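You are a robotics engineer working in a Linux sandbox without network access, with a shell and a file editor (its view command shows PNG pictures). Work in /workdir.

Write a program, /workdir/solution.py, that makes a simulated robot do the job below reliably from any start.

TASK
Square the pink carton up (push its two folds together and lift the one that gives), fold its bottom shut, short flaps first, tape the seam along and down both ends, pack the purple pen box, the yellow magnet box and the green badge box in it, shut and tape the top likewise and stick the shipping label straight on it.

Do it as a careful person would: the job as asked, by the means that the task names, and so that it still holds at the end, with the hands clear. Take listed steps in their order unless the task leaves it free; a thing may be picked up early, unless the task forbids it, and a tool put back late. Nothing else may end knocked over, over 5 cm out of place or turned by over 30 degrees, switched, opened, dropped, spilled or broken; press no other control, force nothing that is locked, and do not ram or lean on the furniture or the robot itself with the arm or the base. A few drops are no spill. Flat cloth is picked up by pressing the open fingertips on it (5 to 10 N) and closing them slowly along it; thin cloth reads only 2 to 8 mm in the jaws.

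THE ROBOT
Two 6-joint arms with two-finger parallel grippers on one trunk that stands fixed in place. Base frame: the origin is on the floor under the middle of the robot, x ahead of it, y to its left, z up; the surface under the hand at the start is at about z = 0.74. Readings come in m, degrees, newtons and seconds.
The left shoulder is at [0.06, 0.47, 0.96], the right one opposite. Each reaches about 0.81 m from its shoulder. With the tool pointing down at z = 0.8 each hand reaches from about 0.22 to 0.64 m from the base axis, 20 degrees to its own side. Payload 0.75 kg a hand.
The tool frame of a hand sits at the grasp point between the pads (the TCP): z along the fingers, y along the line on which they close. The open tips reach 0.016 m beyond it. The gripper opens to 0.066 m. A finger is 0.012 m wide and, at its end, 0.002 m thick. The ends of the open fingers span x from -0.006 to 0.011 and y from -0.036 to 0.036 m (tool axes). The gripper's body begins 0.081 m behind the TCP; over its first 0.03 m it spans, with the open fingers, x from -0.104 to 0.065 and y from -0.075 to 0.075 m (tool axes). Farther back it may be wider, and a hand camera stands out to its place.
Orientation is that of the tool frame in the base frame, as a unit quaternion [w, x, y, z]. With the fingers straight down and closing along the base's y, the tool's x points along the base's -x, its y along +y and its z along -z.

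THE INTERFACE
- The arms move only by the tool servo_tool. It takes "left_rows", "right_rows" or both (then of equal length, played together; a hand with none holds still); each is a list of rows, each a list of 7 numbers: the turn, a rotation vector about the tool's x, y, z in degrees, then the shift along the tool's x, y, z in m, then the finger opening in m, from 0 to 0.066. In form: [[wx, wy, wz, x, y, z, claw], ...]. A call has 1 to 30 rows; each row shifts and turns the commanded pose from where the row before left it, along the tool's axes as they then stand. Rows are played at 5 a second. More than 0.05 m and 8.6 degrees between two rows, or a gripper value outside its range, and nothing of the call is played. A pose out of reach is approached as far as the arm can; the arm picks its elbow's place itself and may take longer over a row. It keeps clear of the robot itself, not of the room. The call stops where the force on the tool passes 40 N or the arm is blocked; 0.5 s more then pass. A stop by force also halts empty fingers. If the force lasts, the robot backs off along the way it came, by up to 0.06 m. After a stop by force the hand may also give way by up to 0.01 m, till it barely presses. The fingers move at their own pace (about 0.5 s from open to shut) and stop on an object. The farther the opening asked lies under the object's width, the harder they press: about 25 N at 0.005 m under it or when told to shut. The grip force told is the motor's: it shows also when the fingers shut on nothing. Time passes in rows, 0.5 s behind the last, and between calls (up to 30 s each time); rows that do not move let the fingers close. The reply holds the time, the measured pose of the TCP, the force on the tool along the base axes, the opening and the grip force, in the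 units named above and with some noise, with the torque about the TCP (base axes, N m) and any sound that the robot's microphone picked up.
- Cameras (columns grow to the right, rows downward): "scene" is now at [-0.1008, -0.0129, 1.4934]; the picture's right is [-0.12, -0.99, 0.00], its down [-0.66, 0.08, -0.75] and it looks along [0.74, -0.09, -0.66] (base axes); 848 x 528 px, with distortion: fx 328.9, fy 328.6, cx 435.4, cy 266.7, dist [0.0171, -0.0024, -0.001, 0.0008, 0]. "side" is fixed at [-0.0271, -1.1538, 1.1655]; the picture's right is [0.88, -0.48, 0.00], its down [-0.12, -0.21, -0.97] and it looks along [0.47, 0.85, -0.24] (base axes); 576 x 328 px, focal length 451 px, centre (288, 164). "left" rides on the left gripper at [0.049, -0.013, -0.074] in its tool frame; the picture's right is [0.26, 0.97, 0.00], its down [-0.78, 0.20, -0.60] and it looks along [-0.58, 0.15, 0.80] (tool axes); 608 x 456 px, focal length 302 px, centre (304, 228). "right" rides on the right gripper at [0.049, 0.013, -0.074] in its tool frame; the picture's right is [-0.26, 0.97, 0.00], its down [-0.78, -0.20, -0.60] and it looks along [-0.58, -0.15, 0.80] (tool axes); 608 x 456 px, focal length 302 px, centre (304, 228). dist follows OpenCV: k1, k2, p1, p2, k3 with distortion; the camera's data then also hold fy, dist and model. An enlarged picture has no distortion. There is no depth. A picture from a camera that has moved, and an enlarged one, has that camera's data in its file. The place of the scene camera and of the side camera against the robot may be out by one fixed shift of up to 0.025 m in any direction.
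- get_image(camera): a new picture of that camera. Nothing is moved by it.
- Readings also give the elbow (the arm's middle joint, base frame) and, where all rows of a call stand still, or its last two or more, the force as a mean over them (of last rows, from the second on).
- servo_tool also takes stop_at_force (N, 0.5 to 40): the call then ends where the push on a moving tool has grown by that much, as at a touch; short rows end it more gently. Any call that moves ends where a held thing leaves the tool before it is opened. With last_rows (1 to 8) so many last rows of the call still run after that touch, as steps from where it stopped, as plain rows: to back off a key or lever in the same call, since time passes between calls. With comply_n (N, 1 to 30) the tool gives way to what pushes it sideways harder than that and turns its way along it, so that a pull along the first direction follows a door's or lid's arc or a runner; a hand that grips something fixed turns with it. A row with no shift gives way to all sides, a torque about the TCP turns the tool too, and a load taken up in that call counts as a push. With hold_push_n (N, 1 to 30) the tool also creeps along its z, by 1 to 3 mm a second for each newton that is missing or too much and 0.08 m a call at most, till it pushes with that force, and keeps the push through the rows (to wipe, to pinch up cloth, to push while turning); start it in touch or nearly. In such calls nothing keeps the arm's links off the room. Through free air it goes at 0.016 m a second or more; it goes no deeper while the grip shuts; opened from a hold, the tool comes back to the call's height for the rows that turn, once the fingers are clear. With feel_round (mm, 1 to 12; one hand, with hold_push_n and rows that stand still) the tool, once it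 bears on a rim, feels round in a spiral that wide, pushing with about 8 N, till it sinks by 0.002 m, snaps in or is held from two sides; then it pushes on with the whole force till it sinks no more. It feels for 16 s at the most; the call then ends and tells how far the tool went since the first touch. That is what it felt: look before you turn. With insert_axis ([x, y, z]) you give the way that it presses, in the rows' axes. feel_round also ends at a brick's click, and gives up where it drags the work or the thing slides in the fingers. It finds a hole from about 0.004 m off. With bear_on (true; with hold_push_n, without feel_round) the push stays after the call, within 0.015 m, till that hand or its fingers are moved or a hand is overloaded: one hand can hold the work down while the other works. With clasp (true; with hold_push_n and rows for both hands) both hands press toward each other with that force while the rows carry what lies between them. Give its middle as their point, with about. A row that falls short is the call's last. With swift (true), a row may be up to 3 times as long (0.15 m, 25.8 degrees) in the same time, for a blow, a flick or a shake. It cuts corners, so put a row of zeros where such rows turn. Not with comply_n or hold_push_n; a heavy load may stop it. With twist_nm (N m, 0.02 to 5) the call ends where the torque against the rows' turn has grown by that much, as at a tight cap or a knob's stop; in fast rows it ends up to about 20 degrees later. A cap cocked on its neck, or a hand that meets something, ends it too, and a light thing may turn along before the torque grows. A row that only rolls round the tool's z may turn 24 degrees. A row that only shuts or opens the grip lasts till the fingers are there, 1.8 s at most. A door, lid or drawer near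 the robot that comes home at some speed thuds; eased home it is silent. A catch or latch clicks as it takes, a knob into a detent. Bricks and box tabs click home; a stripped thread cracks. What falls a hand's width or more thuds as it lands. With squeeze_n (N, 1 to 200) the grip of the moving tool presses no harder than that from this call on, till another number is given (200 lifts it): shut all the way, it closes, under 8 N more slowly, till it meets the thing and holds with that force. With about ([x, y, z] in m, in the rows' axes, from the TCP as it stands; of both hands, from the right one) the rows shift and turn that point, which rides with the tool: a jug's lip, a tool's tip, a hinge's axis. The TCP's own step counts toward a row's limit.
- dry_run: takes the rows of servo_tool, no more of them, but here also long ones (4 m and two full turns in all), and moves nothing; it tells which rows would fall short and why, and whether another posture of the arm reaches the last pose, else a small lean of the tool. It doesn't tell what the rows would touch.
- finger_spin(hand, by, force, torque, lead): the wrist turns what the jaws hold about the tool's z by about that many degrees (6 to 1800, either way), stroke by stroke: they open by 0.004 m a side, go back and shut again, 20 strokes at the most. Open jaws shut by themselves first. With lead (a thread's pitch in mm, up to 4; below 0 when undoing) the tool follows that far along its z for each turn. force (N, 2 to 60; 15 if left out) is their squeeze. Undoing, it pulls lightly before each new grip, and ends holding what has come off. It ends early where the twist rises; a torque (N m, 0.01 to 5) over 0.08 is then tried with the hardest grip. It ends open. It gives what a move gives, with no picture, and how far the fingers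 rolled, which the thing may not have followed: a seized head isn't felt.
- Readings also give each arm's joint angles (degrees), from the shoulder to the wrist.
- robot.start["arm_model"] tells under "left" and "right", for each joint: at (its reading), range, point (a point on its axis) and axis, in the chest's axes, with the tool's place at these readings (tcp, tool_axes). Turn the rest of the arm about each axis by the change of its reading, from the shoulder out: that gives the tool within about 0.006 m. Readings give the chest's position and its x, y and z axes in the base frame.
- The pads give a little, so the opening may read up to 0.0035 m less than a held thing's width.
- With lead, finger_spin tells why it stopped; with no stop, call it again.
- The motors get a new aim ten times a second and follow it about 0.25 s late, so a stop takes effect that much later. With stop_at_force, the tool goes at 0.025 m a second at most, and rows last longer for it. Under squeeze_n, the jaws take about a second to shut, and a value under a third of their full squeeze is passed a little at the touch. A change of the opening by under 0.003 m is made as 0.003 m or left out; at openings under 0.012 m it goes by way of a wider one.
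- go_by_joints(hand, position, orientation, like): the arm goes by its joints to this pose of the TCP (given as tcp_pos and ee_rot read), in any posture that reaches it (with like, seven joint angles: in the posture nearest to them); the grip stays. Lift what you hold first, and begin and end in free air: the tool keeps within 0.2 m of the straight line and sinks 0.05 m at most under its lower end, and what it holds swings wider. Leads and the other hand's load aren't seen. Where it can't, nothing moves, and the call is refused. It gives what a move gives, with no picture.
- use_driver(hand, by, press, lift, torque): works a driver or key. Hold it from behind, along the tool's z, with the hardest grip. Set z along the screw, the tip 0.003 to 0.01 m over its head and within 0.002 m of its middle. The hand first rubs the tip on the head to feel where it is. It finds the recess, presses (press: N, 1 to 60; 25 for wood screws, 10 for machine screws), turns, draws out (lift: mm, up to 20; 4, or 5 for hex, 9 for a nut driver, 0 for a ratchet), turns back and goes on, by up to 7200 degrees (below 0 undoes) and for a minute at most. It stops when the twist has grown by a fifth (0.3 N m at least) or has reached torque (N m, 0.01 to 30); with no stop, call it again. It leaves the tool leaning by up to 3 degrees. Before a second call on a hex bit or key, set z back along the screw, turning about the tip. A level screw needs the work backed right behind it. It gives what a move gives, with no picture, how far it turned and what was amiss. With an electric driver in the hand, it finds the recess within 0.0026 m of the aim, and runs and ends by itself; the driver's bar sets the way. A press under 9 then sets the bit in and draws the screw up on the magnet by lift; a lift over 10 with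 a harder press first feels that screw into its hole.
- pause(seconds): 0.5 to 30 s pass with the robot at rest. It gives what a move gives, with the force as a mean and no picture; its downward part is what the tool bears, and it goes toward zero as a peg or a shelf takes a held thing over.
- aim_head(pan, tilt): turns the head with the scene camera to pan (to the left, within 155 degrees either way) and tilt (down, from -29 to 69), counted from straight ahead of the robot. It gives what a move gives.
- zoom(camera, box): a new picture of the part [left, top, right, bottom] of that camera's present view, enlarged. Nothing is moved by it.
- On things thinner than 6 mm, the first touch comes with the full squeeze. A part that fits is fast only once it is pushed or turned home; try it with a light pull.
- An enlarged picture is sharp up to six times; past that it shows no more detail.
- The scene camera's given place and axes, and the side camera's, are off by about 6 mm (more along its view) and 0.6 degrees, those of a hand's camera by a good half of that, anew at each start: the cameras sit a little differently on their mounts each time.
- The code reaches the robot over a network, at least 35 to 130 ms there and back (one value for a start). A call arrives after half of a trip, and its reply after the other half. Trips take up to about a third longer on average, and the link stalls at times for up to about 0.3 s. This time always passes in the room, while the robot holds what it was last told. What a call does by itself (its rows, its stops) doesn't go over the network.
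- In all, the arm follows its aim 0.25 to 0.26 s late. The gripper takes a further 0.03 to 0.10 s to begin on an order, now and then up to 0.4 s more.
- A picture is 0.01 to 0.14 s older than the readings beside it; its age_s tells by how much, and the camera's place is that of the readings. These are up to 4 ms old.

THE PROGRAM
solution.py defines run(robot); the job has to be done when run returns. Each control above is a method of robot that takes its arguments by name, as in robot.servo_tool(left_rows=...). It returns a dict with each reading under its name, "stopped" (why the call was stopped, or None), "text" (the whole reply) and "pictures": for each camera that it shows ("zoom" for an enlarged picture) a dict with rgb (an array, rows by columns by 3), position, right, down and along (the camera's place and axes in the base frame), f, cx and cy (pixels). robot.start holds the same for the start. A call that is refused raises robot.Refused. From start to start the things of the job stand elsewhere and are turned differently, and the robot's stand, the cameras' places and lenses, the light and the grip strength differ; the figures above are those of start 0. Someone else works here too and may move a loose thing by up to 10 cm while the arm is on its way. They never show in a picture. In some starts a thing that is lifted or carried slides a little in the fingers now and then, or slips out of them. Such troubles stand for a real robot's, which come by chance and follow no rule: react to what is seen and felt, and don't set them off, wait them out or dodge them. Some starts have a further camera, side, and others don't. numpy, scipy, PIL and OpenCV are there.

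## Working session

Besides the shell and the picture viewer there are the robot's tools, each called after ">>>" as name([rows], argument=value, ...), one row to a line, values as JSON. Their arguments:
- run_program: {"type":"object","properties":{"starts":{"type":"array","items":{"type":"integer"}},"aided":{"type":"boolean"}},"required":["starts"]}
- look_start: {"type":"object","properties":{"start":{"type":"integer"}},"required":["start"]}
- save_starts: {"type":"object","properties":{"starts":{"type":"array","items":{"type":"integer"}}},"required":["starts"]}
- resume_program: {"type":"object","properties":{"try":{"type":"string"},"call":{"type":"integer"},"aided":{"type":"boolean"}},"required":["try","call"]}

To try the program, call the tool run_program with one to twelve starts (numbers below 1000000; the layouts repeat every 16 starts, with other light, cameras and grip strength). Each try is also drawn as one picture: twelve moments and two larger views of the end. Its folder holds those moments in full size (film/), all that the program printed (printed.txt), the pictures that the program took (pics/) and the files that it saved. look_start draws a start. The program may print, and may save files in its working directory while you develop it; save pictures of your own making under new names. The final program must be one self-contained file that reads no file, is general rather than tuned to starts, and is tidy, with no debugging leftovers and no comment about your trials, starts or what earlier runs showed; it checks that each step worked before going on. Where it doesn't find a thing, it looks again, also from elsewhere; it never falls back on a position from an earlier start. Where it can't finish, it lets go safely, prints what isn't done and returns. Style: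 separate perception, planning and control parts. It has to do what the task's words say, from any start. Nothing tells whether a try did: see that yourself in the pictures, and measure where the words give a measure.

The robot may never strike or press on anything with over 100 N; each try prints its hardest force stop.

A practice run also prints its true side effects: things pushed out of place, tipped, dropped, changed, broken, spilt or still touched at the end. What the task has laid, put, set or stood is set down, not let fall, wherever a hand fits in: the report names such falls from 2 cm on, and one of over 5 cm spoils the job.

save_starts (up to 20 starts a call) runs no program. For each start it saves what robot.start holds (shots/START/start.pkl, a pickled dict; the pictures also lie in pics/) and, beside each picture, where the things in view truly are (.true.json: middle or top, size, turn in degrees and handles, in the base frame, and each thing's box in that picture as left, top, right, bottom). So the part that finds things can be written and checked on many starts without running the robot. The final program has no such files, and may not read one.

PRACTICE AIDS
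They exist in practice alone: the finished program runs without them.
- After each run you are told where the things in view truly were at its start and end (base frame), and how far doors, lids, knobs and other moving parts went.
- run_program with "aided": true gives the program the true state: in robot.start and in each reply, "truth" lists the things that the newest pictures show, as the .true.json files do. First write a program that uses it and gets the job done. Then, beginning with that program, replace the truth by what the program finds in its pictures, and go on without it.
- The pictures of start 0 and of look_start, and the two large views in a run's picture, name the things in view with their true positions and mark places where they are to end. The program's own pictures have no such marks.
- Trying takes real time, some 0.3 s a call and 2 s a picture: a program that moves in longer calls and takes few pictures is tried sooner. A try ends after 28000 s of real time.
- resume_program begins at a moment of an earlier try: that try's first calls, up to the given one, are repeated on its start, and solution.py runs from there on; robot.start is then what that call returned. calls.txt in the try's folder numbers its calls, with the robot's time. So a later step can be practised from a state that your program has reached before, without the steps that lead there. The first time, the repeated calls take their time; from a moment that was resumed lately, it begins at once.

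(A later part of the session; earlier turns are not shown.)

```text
truly, parts that move: pink carton front bottom flap turns from 90 (shut) to 0 (open) degrees: 0 at the start, -40.2 to 90.4 on the way, 90 at the end; pink carton left bottom flap turns from 90 (shut) to 0 (open) degrees: 0 at the start, 0 to 154.2 on the way, 89.7 at the end; pink carton left wall turns from 90 (shut) to 0 (open) degrees: 2 at the start, 2 to 135 on the way, 87.8 at the end; pink carton back bottom flap turns from 90 (shut) to 0 (open) degrees: 0 at the start, -42.1 to 90.4 on the way, 90 at the end; pink carton back wall turns from 90 (shut) to 0 (open) degrees: 178 at the start, 45 to 178 on the way, 92.2 at the end; pink carton right bottom flap turns from 90 (shut) to 0 (open) degrees: -0 at the start, -0 to 158.9 on the way, 89.7 at the end; pink carton left top flap turns from 90 (shut) to 0 (open) degrees: 0 at the start, 0 to 158.2 on the way, 96.7 at the end; pink carton front top flap turns from 90 (shut) to 0 (open) degrees: 0 at the start, -42.1 to 90.4 on the way, 90.2 at the end
Setback: the yellow box does not go down
Setback: the yellow box does not go down
Setback: the yellow box does not go down
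The carton is packed, taped and labelled.

start 151: the program ran to its end; ended at 980 s after 542 calls; force stops 0; side effects: none; picture: runs/152_start151/film.png
truly, at the start (base frame, m): pink carton middle [0.409, -0.148, 0.742], turned -80.0 degrees; purple pen box middle [0.479, 0.257, 0.755], turned -38.0 degrees; pink carton inside top [0.365, -0.156, 0.828], turned -80.0 degrees; yellow magnet box middle [0.356, 0.043, 0.756], turned -151.0 degrees; green badge box middle [0.513, 0.071, 0.758], turned 86.0 degrees; shipping label middle [0.626, 0.142, 0.815], turned -78.0 degrees; pink carton back wall middle [0.439, -0.315, 0.752], turned to 178.0 degrees (shut 90.0, open 0.0); pink carton back top flap middle [0.532, -0.299, 0.752], turned to 0.0 degrees (shut 90.0, open 0.0); pink carton right wall middle [0.446, -0.35, 0.745], turned to 2.0 degrees (shut 90.0, open 0.0); pink carton back bottom flap middle [0.347, -0.332, 0.752], turned to 0.0 degrees (shut 90.0, open 0.0); pink carton front top flap middle [0.501, -0.132, 0.742], turned to 0.0 degrees (shut 90.0, open 0.0); pink carton left wall middle [0.403, -0.114, 0.749], turned to 2.0 degrees (shut 90.0, open 0.0); pink carton right bottom flap middle [0.357, -0.366, 0.745], turned to -0.0 degrees (shut 90.0, open 0.0); pink carton left top flap middle [0.491, -0.098, 0.749], turned to 0.0 degrees (shut 90.0, open 0.0); pink carton front bottom flap middle [0.317, -0.165, 0.742], turned to 0.0 degrees (shut 90.0, open 0.0); pink carton left bottom flap middle [0.314, -0.13, 0.749], turned to 0.0 degrees (shut 90.0, open 0.0)
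truly, at the end (base frame, m): pink carton middle [0.372, -0.171, 0.792], turned 162.0 degrees; purple pen box middle [0.355, -0.111, 0.762], turned -18.0 degrees; pink carton inside top [0.398, -0.089, 0.748], turned 162.0 degrees; yellow magnet box middle [0.352, -0.035, 0.763], turned 161.0 degrees; green badge box middle [0.428, -0.06, 0.764], turned 162.0 degrees; shipping label middle [0.385, -0.121, 0.845], turned -107.0 degrees; teal tape gun middle [0.487, -0.512, 0.769], turned 12.0 degrees; pink carton front top flap middle [0.385, -0.13, 0.843], turned to 90.2 degrees (shut 90.0, open 0.0)
truly, parts that move: pink carton back wall turns from 90 (shut) to 0 (open) degrees: 178 at the start, 45 to 178 on the way, 92.3 at the end; pink carton back top flap turns from 90 (shut) to 0 (open) degrees: 0 at the start, -46 to 90.3 on the way, 90.2 at the end; pink carton right wall turns from 90 (shut) to 0 (open) degrees: 2 at the start, 2 to 135 on the way, 87.7 at the end; pink carton back bottom flap turns from 90 (shut) to 0 (open) degrees: 0 at the start, -40.4 to 90.5 on the way, 90 at the end; pink carton front top flap turns from 90 (shut) to 0 (open) degrees: 0 at the start, -44.7 to 90.4 on the way, 90.2 at the end; pink carton left wall turns from 90 (shut) to 0 (open) degrees: 2 at the start, 2 to 135 on the way, 87.7 at the end; pink carton right bottom flap turns from 90 (shut) to 0 (open) degrees: -0 at the start, -0 to 159.3 on the way, 89.7 at the end; pink carton left top flap turns from 90 (shut) to 0 (open) degrees: 0 at the start, 0 to 158.4 on the way, 96.7 at the end
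The carton is packed, taped and labelled.

start 152: the program ran to its end; ended at 1117 s after 624 calls; force stops 0; side effects: none; picture: runs/152_start152/film.png
truly, at the start (base frame, m): pink carton middle [0.447, -0.132, 0.742], turned -60.0 degrees; purple pen box middle [0.394, 0.109, 0.755], turned -106.0 degrees; pink carton inside top [0.408, -0.154, 0.828], turned -60.0 degrees; yellow magnet box middle [0.588, 0.238, 0.756], turned 145.0 degrees; green badge box middle [0.549, 0.103, 0.758], turned 163.0 degrees; shipping label middle [0.643, 0.091, 0.815], turned -87.0 degrees; pink carton left bottom flap middle [0.351, -0.146, 0.749], turned to 0.0 degrees (shut 90.0, open 0.0); pink carton front bottom flap middle [0.366, -0.179, 0.742], turned to 0.0 degrees (shut 90.0, open 0.0); pink carton left wall middle [0.429, -0.101, 0.749], turned to 2.0 degrees (shut 90.0, open 0.0); pink carton left top flap middle [0.507, -0.056, 0.749], turned to 0.0 degrees (shut 90.0, open 0.0); pink carton front top flap middle [0.528, -0.084, 0.742], turned to 0.0 degrees (shut 90.0, open 0.0); pink carton back bottom flap middle [0.451, -0.326, 0.752], turned to 0.0 degrees (shut 90.0, open 0.0); pink carton back wall middle [0.532, -0.278, 0.752], turned to 178.0 degrees (shut 90.0, open 0.0); pink carton right bottom flap middle [0.472, -0.354, 0.745], turned to -0.0 degrees (shut 90.0, open 0.0); pink carton right wall middle [0.55, -0.309, 0.745], turned to 2.0 degrees (shut 90.0, open 0.0); pink carton back top flap middle [0.613, -0.231, 0.752], turned to 0.0 degrees (shut 90.0, open 0.0)
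truly, at the end (base frame, m): pink carton middle [0.395, -0.178, 0.792], turned 163.0 degrees; purple pen box middle [0.377, -0.122, 0.762], turned -17.0 degrees; pink carton inside top [0.42, -0.095, 0.748], turned 163.0 degrees; yellow magnet box middle [0.374, -0.041, 0.763], turned 165.0 degrees; green badge box middle [0.447, -0.058, 0.764], turned 167.0 degrees; shipping label middle [0.408, -0.129, 0.845], turned -107.0 degrees; teal tape gun middle [0.499, -0.514, 0.769], turned 12.0 degrees; pink carton front top flap middle [0.407, -0.137, 0.843], turned to 90.3 degrees (shut 90.0, open 0.0)
truly, parts that move: pink carton left bottom flap turns from 90 (shut) to 0 (open) degrees: 0 at the start, 0 to 147.7 on the way, 89.7 at the end; pink carton front bottom flap turns from 90 (shut) to 0 (open) degrees: 0 at the start, -35.1 to 90.4 on the way, 90 at the end; pink carton left wall turns from 90 (shut) to 0 (open) degrees: 2 at the start, 2 to 135 on the way, 87.7 at the end; pink carton left top flap turns from 90 (shut) to 0 (open) degrees: 0 at the start, 0 to 158.8 on the way, 97 at the end; pink carton front top flap turns from 90 (shut) to 0 (open) degrees: 0 at the start, -42.1 to 90.4 on the way, 90.3 at the end; pink carton back bottom flap turns from 90 (shut) to 0 (open) degrees: 0 at the start, -40.2 to 90.4 on the way, 90 at the end; pink carton back wall turns from 90 (shut) to 0 (open) degrees: 178 at the start, 45 to 178 on the way, 92.3 at the end; pink carton right bottom flap turns from 90 (shut) to 0 (open) degrees: -0 at the start, -0 to 159.1 on the way, 89.7 at the end
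Setback: stopped in row 4 (right hand): the held thing left the tool; the commanded pose is now the measured one
The carton is packed, taped and labelled.

start 153: the program ran to its end; ended at 1263 s after 693 calls; force stops 0; side effects: none; picture: runs/152_start153/film.png
truly, at the start (base frame, m): pink carton middle [0.47, -0.13, 0.742], turned -101.0 degrees; purple pen box middle [0.525, 0.25, 0.755], turned 92.0 degrees; pink carton inside top [0.427, -0.122, 0.828], turned -101.0 degrees; yellow magnet box middle [0.37, 0.09, 0.756], turned -6.0 degrees; green badge box middle [0.396, 0.209, 0.758], turned -87.0 degrees; shipping label middle [0.618, 0.085, 0.815], turned -115.0 degrees; pink carton back bottom flap middle [0.345, -0.279, 0.752], turned to 0.0 degrees (shut 90.0, open 0.0); pink carton front bottom flap middle [0.378, -0.112, 0.742], turned to 0.0 degrees (shut 90.0, open 0.0); pink carton left bottom flap middle [0.389, -0.078, 0.749], turned to 0.0 degrees (shut 90.0, open 0.0); pink carton back wall middle [0.438, -0.297, 0.752], turned to 178.0 degrees (shut 90.0, open 0.0); pink carton right bottom flap middle [0.342, -0.314, 0.745], turned to -0.0 degrees (shut 90.0, open 0.0); pink carton left wall middle [0.477, -0.096, 0.749], turned to 2.0 degrees (shut 90.0, open 0.0); pink carton back top flap middle [0.53, -0.315, 0.752], turned to 0.0 degrees (shut 90.0, open 0.0); pink carton front top flap middle [0.562, -0.148, 0.742], turned to 0.0 degrees (shut 90.0, open 0.0); pink carton left top flap middle [0.565, -0.113, 0.749], turned to 0.0 degrees (shut 90.0, open 0.0); label feeder middle [0.642, 0.074, 0.777], turned -115.0 degrees
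truly, at the end (base frame, m): pink carton middle [0.381, -0.19, 0.792], turned 158.0 degrees; purple pen box middle [0.364, -0.134, 0.762], turned 158.0 degrees; pink carton inside top [0.413, -0.109, 0.748], turned 158.0 degrees; yellow magnet box middle [0.371, -0.055, 0.763], turned -20.0 degrees; green badge box middle [0.44, -0.082, 0.764], turned -22.0 degrees; shipping label middle [0.394, -0.143, 0.845], turned -112.0 degrees; teal tape gun middle [0.496, -0.51, 0.769], turned 9.0 degrees; pink carton front top flap middle [0.397, -0.15, 0.843], turned to 90.2 degrees (shut 90.0, open 0.0); pink carton left top flap middle [0.483, -0.139, 0.834], turned to 96.6 degrees (shut 90.0, open 0.0)
truly, parts that move: pink carton back bottom flap turns from 90 (shut) to 0 (open) degrees: 0 at the start, -39.1 to 90.4 on the way, 90 at the end; pink carton front bottom flap turns from 90 (shut) to 0 (open) degrees: 0 at the start, -35.7 to 90.3 on the way, 90 at the end; pink carton left bottom flap turns from 90 (shut) to 0 (open) degrees: 0 at the start, 0 to 147 on the way, 89.7 at the end; pink carton back wall turns from 90 (shut) to 0 (open) degrees: 178 at the start, 45 to 178 on the way, 92.3 at the end; pink carton right bottom flap turns from 90 (shut) to 0 (open) degrees: -0 at the start, -0 to 158.5 on the way, 89.7 at the end; pink carton left wall turns from 90 (shut) to 0 (open) degrees: 2 at the start, 2 to 135 on the way, 87.7 at the end; pink carton back top flap turns from 90 (shut) to 0 (open) degrees: 0 at the start, -43.4 to 90.3 on the way, 90.2 at the end; pink carton front top flap turns from 90 (shut) to 0 (open) degrees: 0 at the start, -42 to 90.4 on the way, 90.2 at the end
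Setback: the tape has torn
Setback: the tape gun has slid in the fingers
The carton is packed, taped and labelled.

start 154: the program ran to its end; ended at 957 s after 530 calls; force stops 0; side effects: none; picture: runs/152_start154/film.png
truly, at the start (base frame, m): pink carton middle [0.475, -0.117, 0.742], turned -93.0 degrees; purple pen box middle [0.463, 0.152, 0.755], turned -2.0 degrees; pink carton inside top [0.431, -0.114, 0.828], turned -93.0 degrees; yellow magnet box middle [0.415, 0.081, 0.756], turned -1.0 degrees; green badge box middle [0.445, 0.248, 0.758], turned -98.0 degrees; shipping label middle [0.624, 0.175, 0.815], turned -111.0 degrees; pink carton left bottom flap middle [0.387, -0.077, 0.749], turned to 0.0 degrees (shut 90.0, open 0.0); pink carton front bottom flap middle [0.382, -0.112, 0.742], turned to 0.0 degrees (shut 90.0, open 0.0); pink carton left wall middle [0.477, -0.081, 0.749], turned to 2.0 degrees (shut 90.0, open 0.0); pink carton back bottom flap middle [0.373, -0.282, 0.752], turned to 0.0 degrees (shut 90.0, open 0.0); pink carton back wall middle [0.467, -0.286, 0.752], turned to 178.0 degrees (shut 90.0, open 0.0); pink carton left top flap middle [0.567, -0.086, 0.749], turned to 0.0 degrees (shut 90.0, open 0.0); pink carton front top flap middle [0.569, -0.121, 0.742], turned to 0.0 degrees (shut 90.0, open 0.0); label feeder middle [0.648, 0.165, 0.777], turned -111.0 degrees; pink carton back top flap middle [0.561, -0.291, 0.752], turned to 0.0 degrees (shut 90.0, open 0.0)
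truly, at the end (base frame, m): pink carton middle [0.359, -0.187, 0.792], turned 156.0 degrees; purple pen box middle [0.344, -0.127, 0.762], turned -24.0 degrees; pink carton inside top [0.394, -0.108, 0.748], turned 156.0 degrees; yellow magnet box middle [0.356, -0.054, 0.763], turned -24.0 degrees; green badge box middle [0.426, -0.08, 0.764], turned -26.0 degrees; shipping label middle [0.371, -0.146, 0.845], turned -114.0 degrees; teal tape gun middle [0.49, -0.516, 0.769], turned 9.0 degrees; pink carton front top flap middle [0.376, -0.148, 0.843], turned to 90.2 degrees (shut 90.0, open 0.0); pink carton left top flap middle [0.463, -0.14, 0.834], turned to 96.5 degrees (shut 90.0, open 0.0)
truly, parts that move: pink carton left bottom flap turns from 90 (shut) to 0 (open) degrees: 0 at the start, 0 to 146 on the way, 89.7 at the end; pink carton front bottom flap turns from 90 (shut) to 0 (open) degrees: 0 at the start, -37.1 to 90.3 on the way, 90 at the end; pink carton left wall turns from 90 (shut) to 0 (open) degrees: 2 at the start, 2 to 135 on the way, 87.7 at the end; pink carton back bottom flap turns from 90 (shut) to 0 (open) degrees: 0 at the start, -36.3 to 90.4 on the way, 90 at the end; pink carton back wall turns from 90 (shut) to 0 (open) degrees: 178 at the start, 45 to 178 on the way, 92.3 at the end; pink carton left top flap turns from 90 (shut) to 0 (open) degrees: 0 at the start, 0 to 158.2 on the way, 96.5 at the end; pink carton front top flap turns from 90 (shut) to 0 (open) degrees: 0 at the start, -42.7 to 90.4 on the way, 90.2 at the end; pink carton back top flap turns from 90 (shut) to 0 (open) degrees: 0 at the start, -44.1 to 90.3 on the way, 90.2 at the end
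Setback: the purple box has moved
The carton is packed, taped and labelled.

start 155: the program ran to its end; ended at 1034 s after 581 calls; force stops 0; side effects: none; picture: runs/152_start155/film.png
truly, at the start (base frame, m): pink carton middle [0.461, -0.084, 0.742], turned -97.0 degrees; purple pen box middle [0.489, 0.245, 0.755], turned -160.0 degrees; pink carton inside top [0.417, -0.079, 0.828], turned -97.0 degrees; yellow magnet box middle [0.353, 0.112, 0.756], turned 101.0 degrees; green badge box middle [0.497, 0.152, 0.758], turned 174.0 degrees; shipping label middle [0.648, 0.115, 0.815], turned -118.0 degrees; pink carton back bottom flap middle [0.347, -0.241, 0.752], turned to 0.0 degrees (shut 90.0, open 0.0); pink carton front bottom flap middle [0.368, -0.073, 0.742], turned to 0.0 degrees (shut 90.0, open 0.0); pink carton left bottom flap middle [0.376, -0.038, 0.749], turned to 0.0 degrees (shut 90.0, open 0.0); pink carton right bottom flap middle [0.346, -0.277, 0.745], turned to -0.0 degrees (shut 90.0, open 0.0); pink carton back wall middle [0.44, -0.253, 0.752], turned to 178.0 degrees (shut 90.0, open 0.0); pink carton left wall middle [0.466, -0.05, 0.749], turned to 2.0 degrees (shut 90.0, open 0.0); label feeder middle [0.671, 0.103, 0.777], turned -118.0 degrees; pink carton back top flap middle [0.533, -0.265, 0.752], turned to 0.0 degrees (shut 90.0, open 0.0); pink carton front top flap middle [0.554, -0.096, 0.742], turned to 0.0 degrees (shut 90.0, open 0.0); pink carton left top flap middle [0.555, -0.061, 0.749], turned to 0.0 degrees (shut 90.0, open 0.0)
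truly, at the end (base frame, m): pink carton middle [0.375, -0.178, 0.792], turned 161.0 degrees; purple pen box middle [0.358, -0.119, 0.762], turned 159.0 degrees; pink carton inside top [0.403, -0.096, 0.748], turned 161.0 degrees; yellow magnet box middle [0.362, -0.043, 0.763], turned 160.0 degrees; green badge box middle [0.437, -0.071, 0.764], turned 160.0 degrees; shipping label middle [0.386, -0.136, 0.845], turned -109.0 degrees; teal tape gun middle [0.497, -0.517, 0.769], turned 9.0 degrees; pink carton front top flap middle [0.389, -0.137, 0.843], turned to 90.2 degrees (shut 90.0, open 0.0)
truly, parts that move: pink carton back bottom flap turns from 90 (shut) to 0 (open) degrees: 0 at the start, -41.6 to 90.5 on the way, 90 at the end; pink carton front bottom flap turns from 90 (shut) to 0 (open) degrees: 0 at the start, -36.3 to 90.5 on the way, 90 at the end; pink carton left bottom flap turns from 90 (shut) to 0 (open) degrees: 0 at the start, 0 to 153.9 on the way, 89.7 at the end; pink carton right bottom flap turns from 90 (shut) to 0 (open) degrees: -0 at the start, -0 to 158.5 on the way, 89.7 at the end; pink carton back wall turns from 90 (shut) to 0 (open) degrees: 178 at the start, 45 to 178 on the way, 91.4 at the end; pink carton left wall turns from 90 (shut) to 0 (open) degrees: 2 at the start, 2 to 135 on the way, 88.6 at the end; pink carton back top flap turns from 90 (shut) to 0 (open) degrees: 0 at the start, -47 to 90.4 on the way, 90.2 at the end; pink carton front top flap turns from 90 (shut) to 0 (open) degrees: 0 at the start, -44.4 to 90.5 on the way, 90.2 at the end
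Setback: the fold has not risen
The carton is packed, taped and labelled.
```

```bash
cd /workdir && cmp solution.py old/solution_152.py && echo same && python3 tmp/labflat.py 152 144 145 146 147 148 149 150 151 152 153 154 155
```

```text
same
144 689_zoom.png 114.9 shade near 1.01 far 1.02 left [1.05, 0.98, 1.0, 0.99, 1.01]
145 600_zoom.png 112.9 shade near 1.01 far 1.02 left [1.02, 1.02, 1.01, 1.0, 1.01]
146 612_zoom.png 113.2 shade near 1.01 far 1.03 left [1.01, 1.0, 1.0, 0.98, 1.0]
147 721_zoom.png 115.0 shade near 1.03 far 1.04 left [1.0, 1.02, 1.0, 0.99, 1.0]
148 600_zoom.png 112.6 shade near 0.98 far 1.01 left [1.01, 1.01, 0.97, 0.98, 1.02]
149 585_zoom.png 112.3 shade near 1.02 far 1.02 left [1.0, 1.01, 0.99, 1.0, 0.98]
150 646_zoom.png 112.4 shade near 1.02 far 1.00 left [0.99, 1.02, 1.06, 0.99, 1.01]
151 595_zoom.png 113.2 shade near 1.02 far 1.02 left [1.01, 0.99, 1.01, 1.01, 1.0]
152 680_zoom.png 113.9 shade near 1.02 far 1.01 left [1.01, 1.03, 1.01, 0.99, 1.0]
153 752_zoom.png 114.2 shade near 0.99 far 0.99 left [1.01, 1.02, 1.0, 1.0, 1.01]
154 584_zoom.png 110.3 shade near 0.96 far 1.01 left [1.02, 1.01, 1.01, 1.0, 1.01]
155 635_zoom.png 113.3 shade near 1.02 far 1.01 left [1.02, 0.99, 0.99, 0.97, 0.98]
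```

```bash
cd /workdir && cat tmp/ends.py && cat tmp/zs.py && python3 tmp/ends.py 152 144 145 146 147 && cp tmp/s.png tmp/e1.png && python3 tmp/ends.py 152 148 149 150 151 && cp tmp/s.png tmp/e2.png && python3 tmp/ends.py 152 152 153 154 155 && cp tmp/s.png tmp/e3.png
```

```text
"""ends.py RUN S... -> tmp/s.png: per start a row: bottom seam zoom, bottom far end, top seam zoom, top far end, last label zoom"""
import sys,os,cv2,numpy as np
run=sys.argv[1]; rows=[]; W,H=380,270
for s in sys.argv[2:]:
    d=f'runs/{run}_start{s}/pics/'; f=sorted((x for x in os.listdir(d) if x.endswith('.png')),key=lambda x:int(x.split('_')[0]))
    rights=[i for i,x in enumerate(f) if x.endswith('_right.png') and int(x.split('_')[0])>100]
    pick=[]
    for i in (rights[0],rights[-1]) if len(rights)>=2 else rights: pick+=[f[i-1],f[i]]
    pick+=[f[-2]]
    ims=[]
    for x in pick:
        im=cv2.imread(d+x); im=np.clip(im*(200/np.percentile(im,90)),0,255).astype(np.uint8)
        im=cv2.resize(im,(W,H),interpolation=cv2.INTER_AREA); cv2.putText(im,f'{s} {x[:-4]}',(4,16),0,.55,(255,0,0),2); ims.append(im)
    ims+=[np.zeros((H,W,3),np.uint8)]*(5-len(ims)); rows.append(np.hstack(ims))
cv2.imwrite('tmp/s.png',np.vstack(rows))
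"""zs.py RUN_startS from to [cols] [w] [minf]: sheet of a run's pictures between two picture numbers"""
import sys,os,cv2,json,numpy as np
d=f'runs/{sys.argv[1]}/pics/'; a,b=int(sys.argv[2]),int(sys.argv[3]); C=int(sys.argv[4]) if len(sys.argv)>4 else 4; W=int(sys.argv[5]) if len(sys.argv)>5 else 440
f=[x for x in sorted((x for x in os.listdir(d) if x.endswith('.png')),key=lambda x:int(x.split('_')[0])) if a<=int(x.split('_')[0])<=b]
if len(sys.argv)>6: f=[x for x in f if eval(sys.argv[6],{'f':json.load(open(d+x[:-4]+'.json'))['f'],'n':int(x.split('_')[0])})]
ims=[]
for x in f:
    im=cv2.imread(d+x); im=np.clip(im*(200/np.percentile(im,90)),0,255).astype(np.uint8)
    im=cv2.resize(im,(W,int(W*.62)),interpolation=cv2.INTER_AREA); cv2.putText(im,x[:-4],(4,16),0,.55,(255,0,0),2); ims.append(im)
while len(ims)%C: ims.append(np.zeros_like(ims[0]))
cv2.imwrite('tmp/s.png',np.vstack([np.hstack(ims[i:i+C]) for i in range(0,len(ims),C)])); print(len(f))
```

View /workdir/tmp/e1.png

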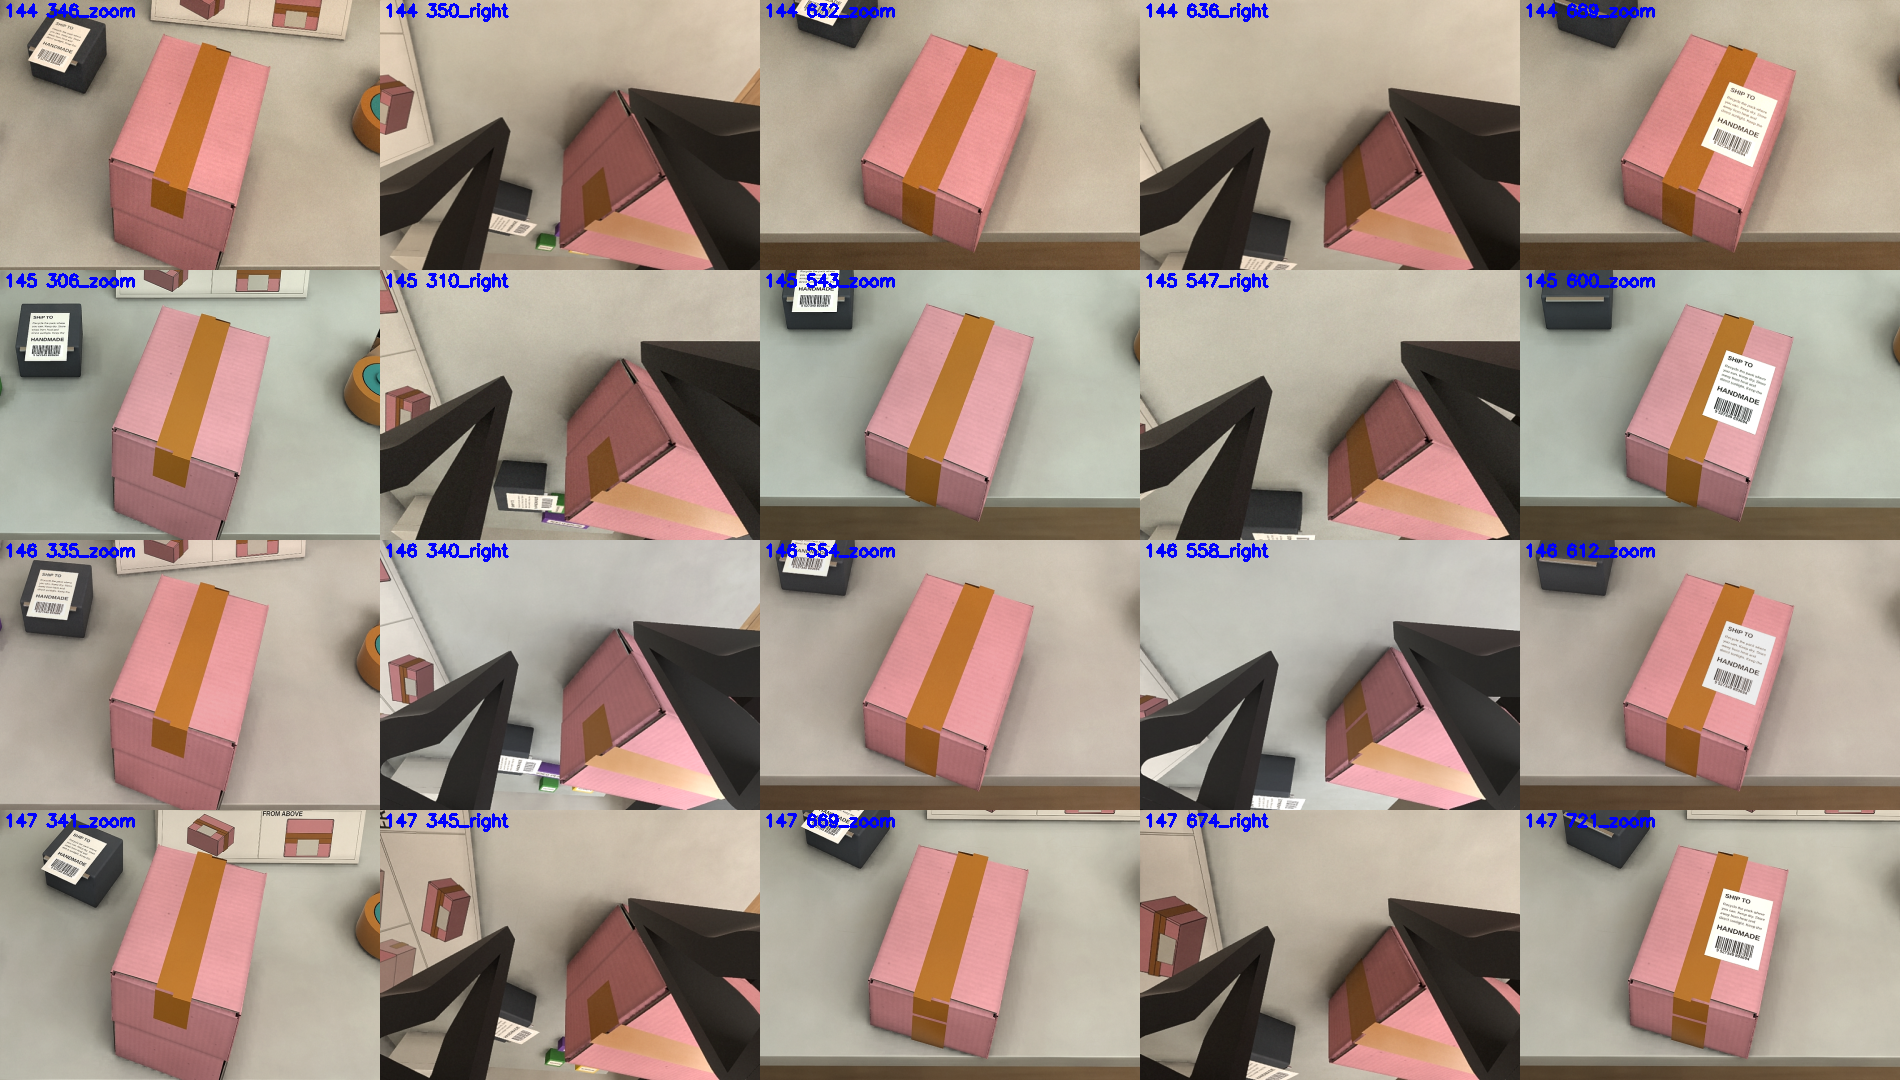

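View /workdir/tmp/e2.png

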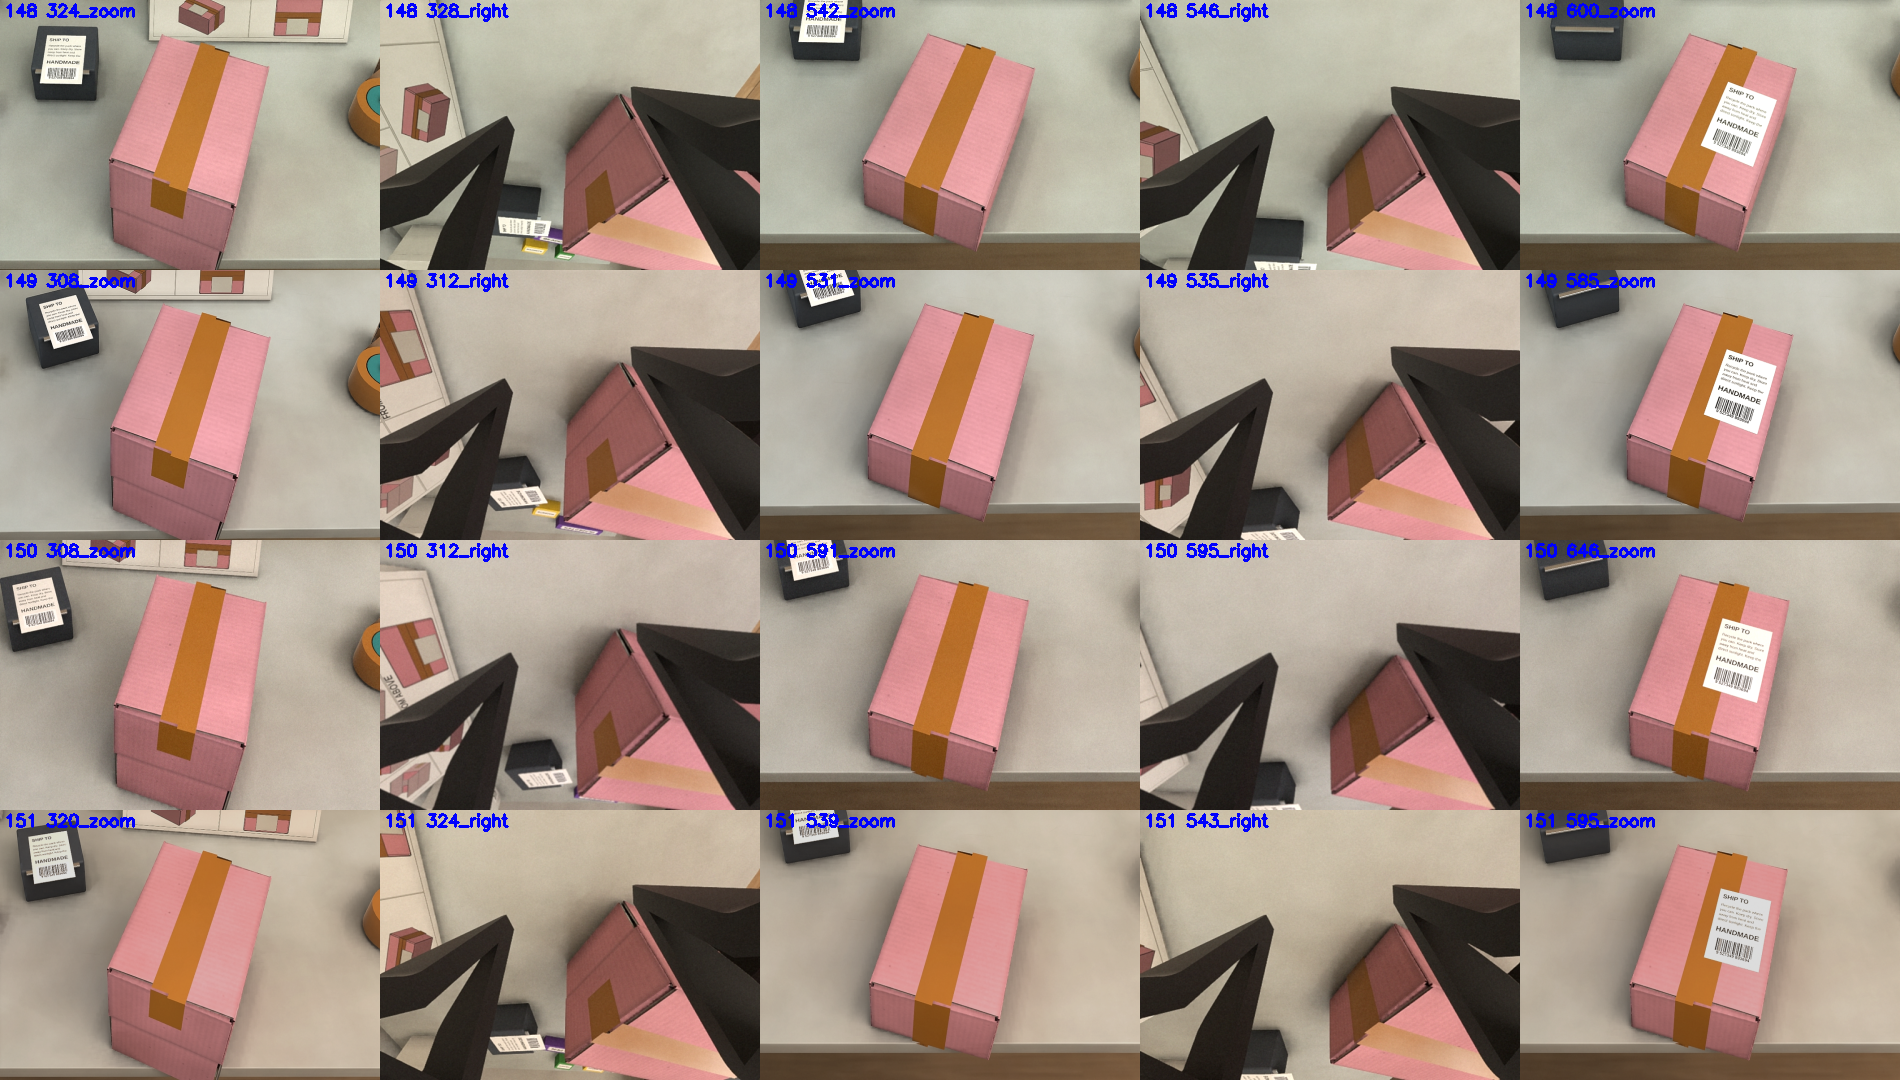

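View /workdir/tmp/e3.png

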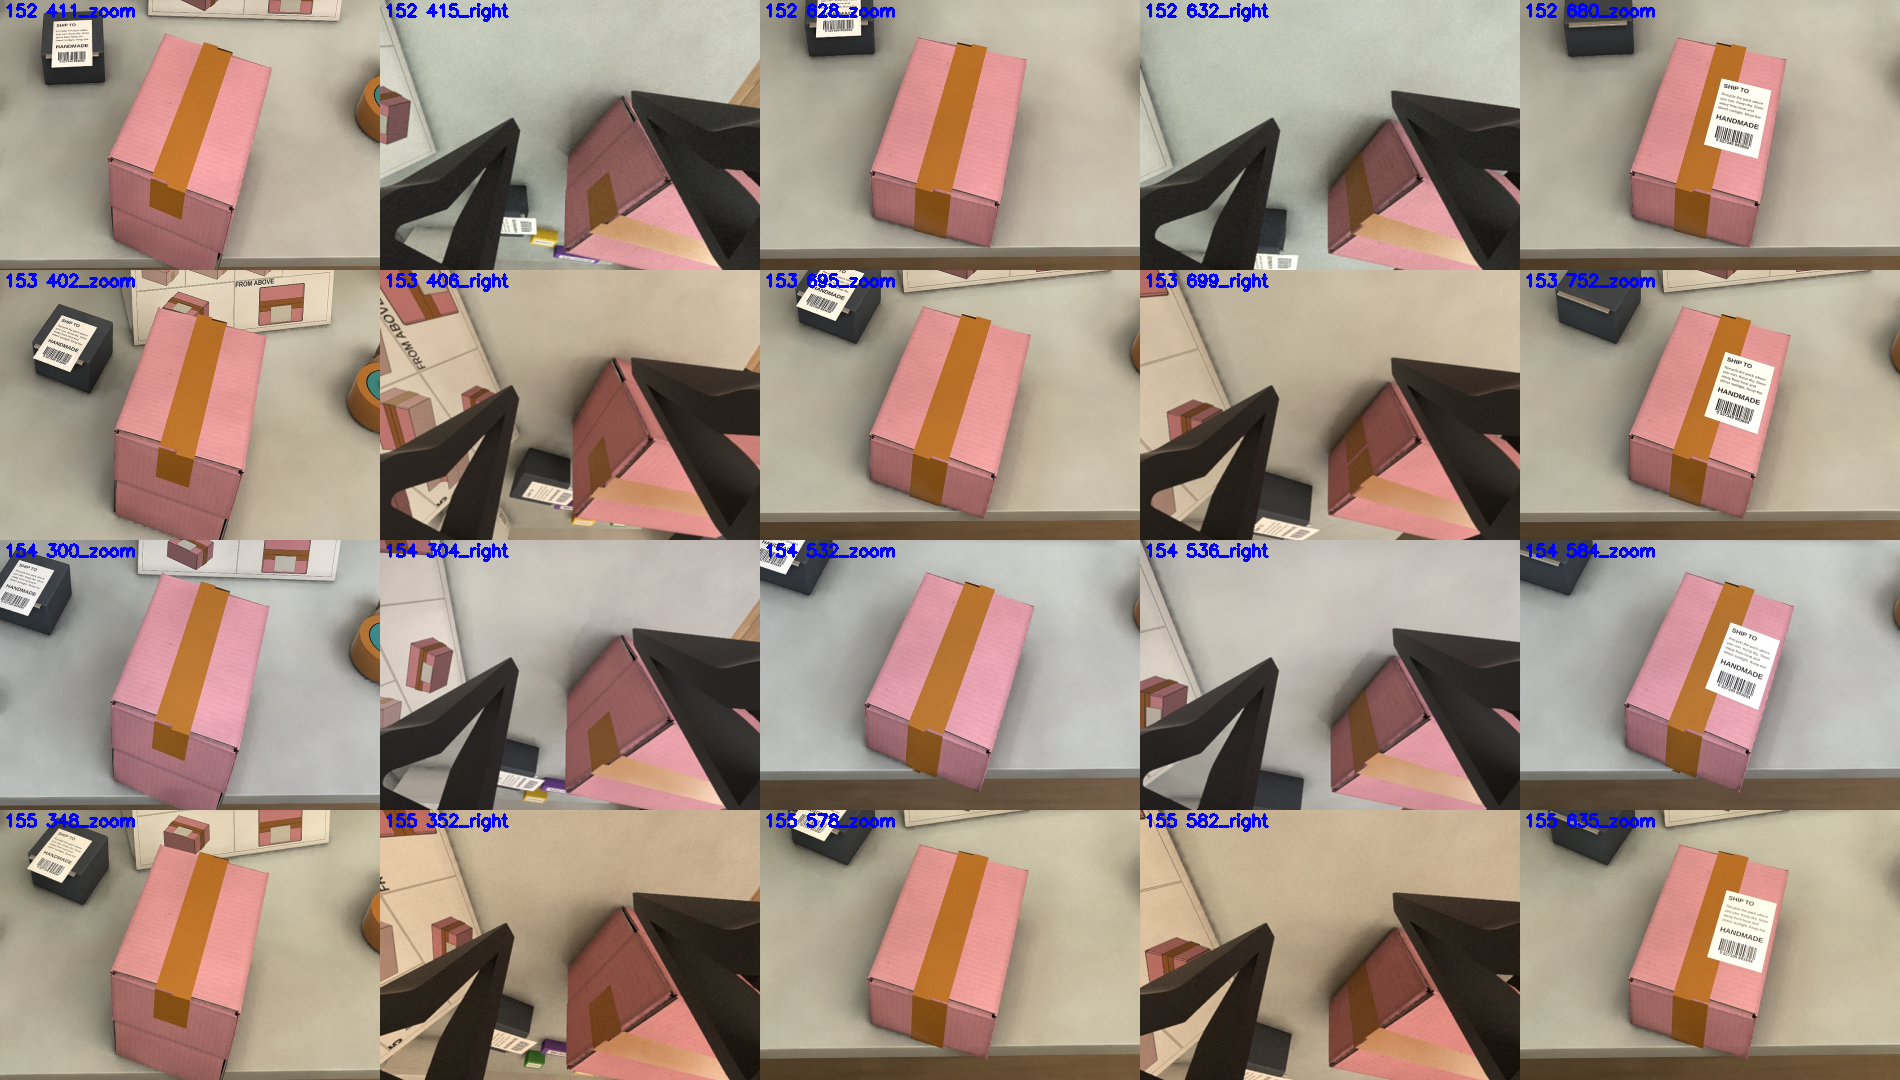

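```bash
cd /workdir && cat runs/152_start150/printed.txt; python3 tmp/zs.py 152_start150 345 500 6 310; ls runs/152_start150
```

```text
Setback: the yellow box does not go down
Setback: the yellow box does not go down
Setback: the yellow box does not go down
The carton is packed, taped and labelled.
31
calls.txt
film
film.png
pics
printed.txt
solution.py
```

View /workdir/tmp/s.png

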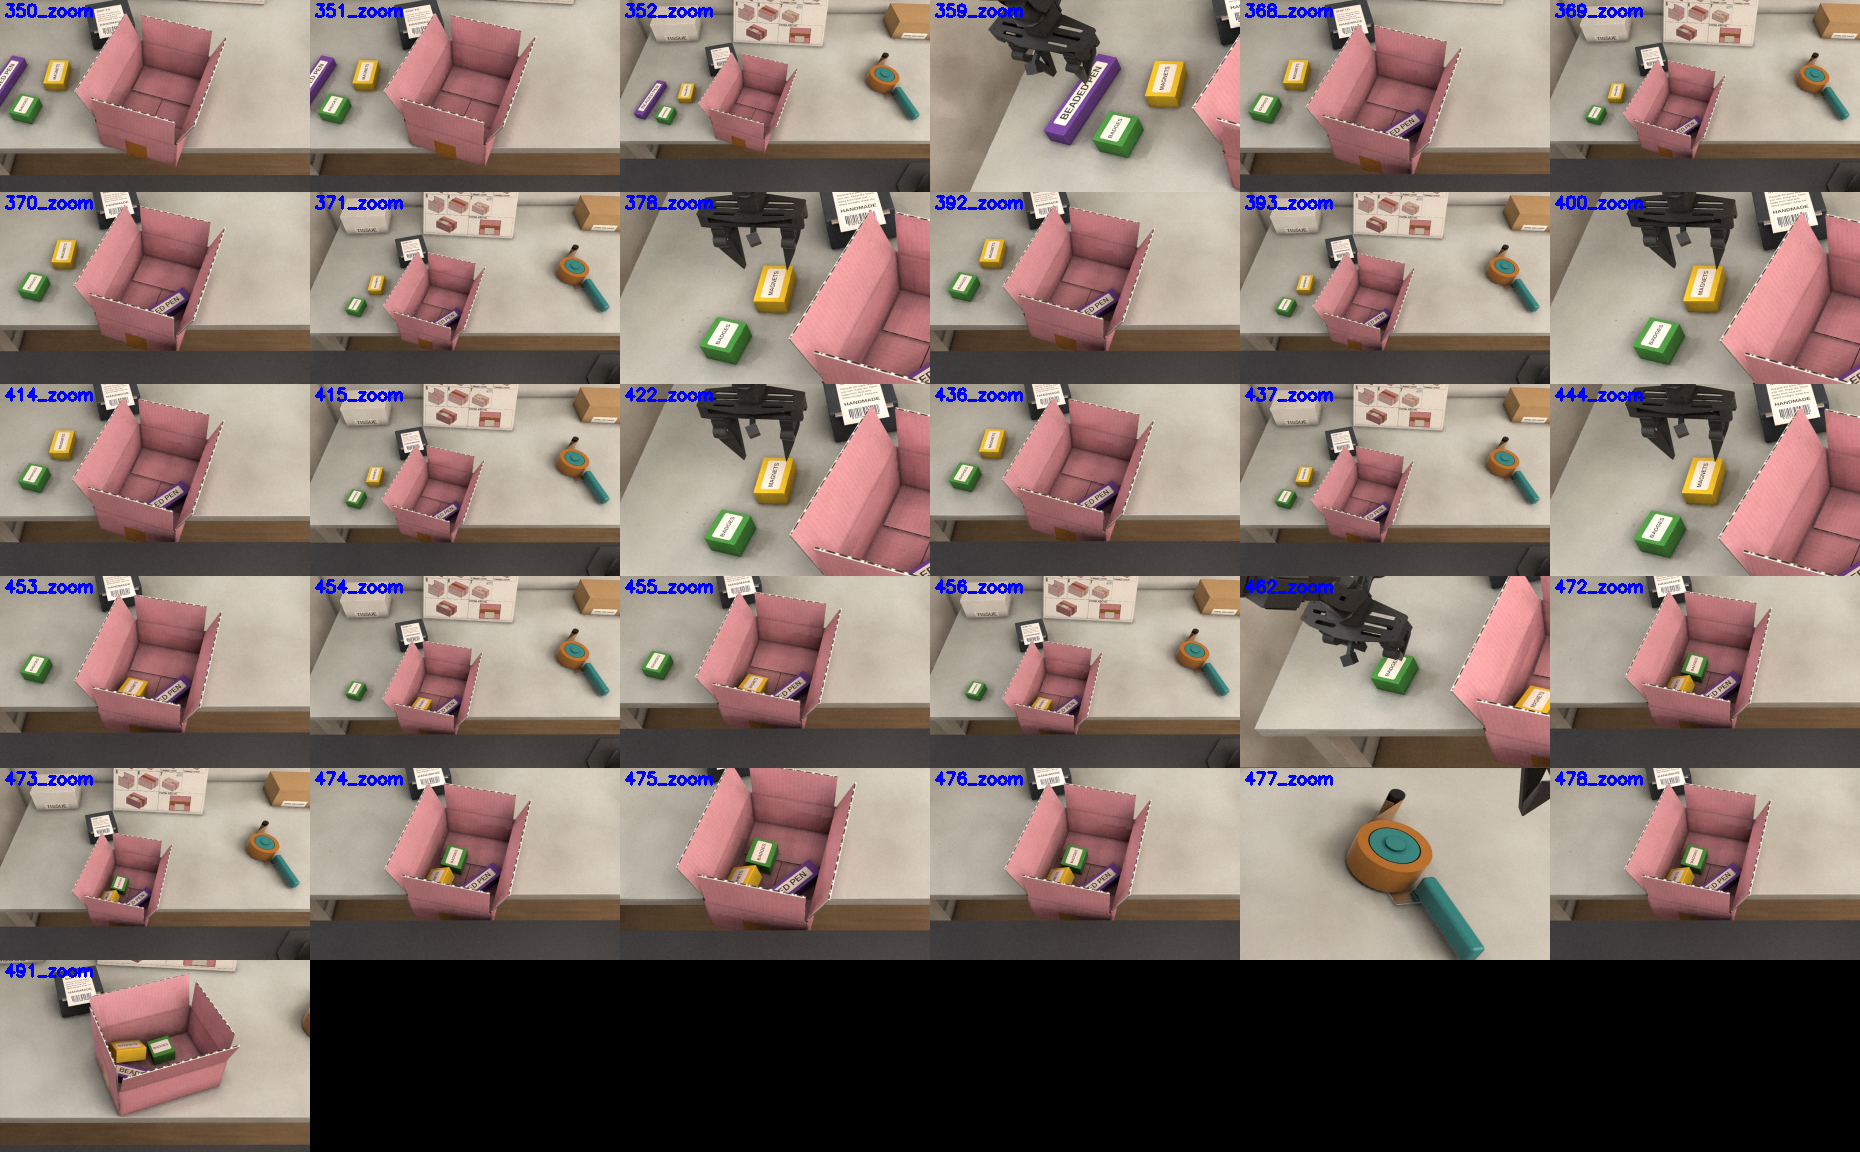

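```bash
cd /workdir && python3 -m py_compile solution.py && wc -l solution.py && cmp solution.py runs/152_start150/solution.py && echo "identical to the file that was run"; grep -nE "^(import|from) " solution.py; echo ---; grep -nEi "open\(|imread|imwrite|pickle|np\.load|np\.save|truth|debug|TODO|start [0-9]|run [0-9]|trial" solution.py; echo ---; python3 tmp/unused.py solution.py; for s in $(seq 144 155); do echo "== $s"; cat runs/152_start$s/printed.txt; done
```

```text
2138 solution.py
identical to the file that was run
6:from collections import namedtuple
7:from functools import partial
8:from itertools import product
10:import cv2
11:import numpy as np
12:from scipy.ndimage import binary_fill_holes
13:from scipy.optimize import least_squares
14:from scipy.spatial.transform import Rotation
---
350:            trials = [(x + change * share, residuals(x + change * share, grain)) for share in (0.4, 1, 2)]
351:            best, after = min(trials, key=lambda trial: trial[1] @ trial[1])
611:                trial, less = fit(view, layers, solids, np.r_[values[:k], angle, values[k + 1:]], spread, ())
613:                    values, misfit = trial, less
---
unused __getitem__
unused run
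attr stored only {'__doc__'}
undefined set()
long lines 3 154
== 144
Setback: stopped in row 4 (left hand): the held thing left the tool; the commanded pose is now the measured one
Setback: stopped in row 10 (right hand): the held thing left the tool; the commanded pose is now the measured one
The carton is packed, taped and labelled.
== 145
The carton is packed, taped and labelled.
== 146
Setback: the yellow box has moved
The carton is packed, taped and labelled.
== 147
Setback: the purple box has moved
Setback: stopped in row 10 (left hand): the held thing left the tool; the commanded pose is now the measured one
Setback: stopped in row 6 (left hand): the held thing left the tool; the commanded pose is now the measured one
Setback: the right arm does not reach [ 0.377 -0.078  1.058]
The carton is packed, taped and labelled.
== 148
The carton is packed, taped and labelled.
== 149
The carton is packed, taped and labelled.
== 150
Setback: the yellow box does not go down
Setback: the yellow box does not go down
Setback: the yellow box does not go down
The carton is packed, taped and labelled.
== 151
The carton is packed, taped and labelled.
== 152
Setback: stopped in row 4 (right hand): the held thing left the tool; the commanded pose is now the measured one
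The carton is packed, taped and labelled.
== 153
Setback: the tape has torn
Setback: the tape gun has slid in the fingers
The carton is packed, taped and labelled.
== 154
Setback: the purple box has moved
The carton is packed, taped and labelled.
== 155
Setback: the fold has not risen
The carton is packed, taped and labelled.
```

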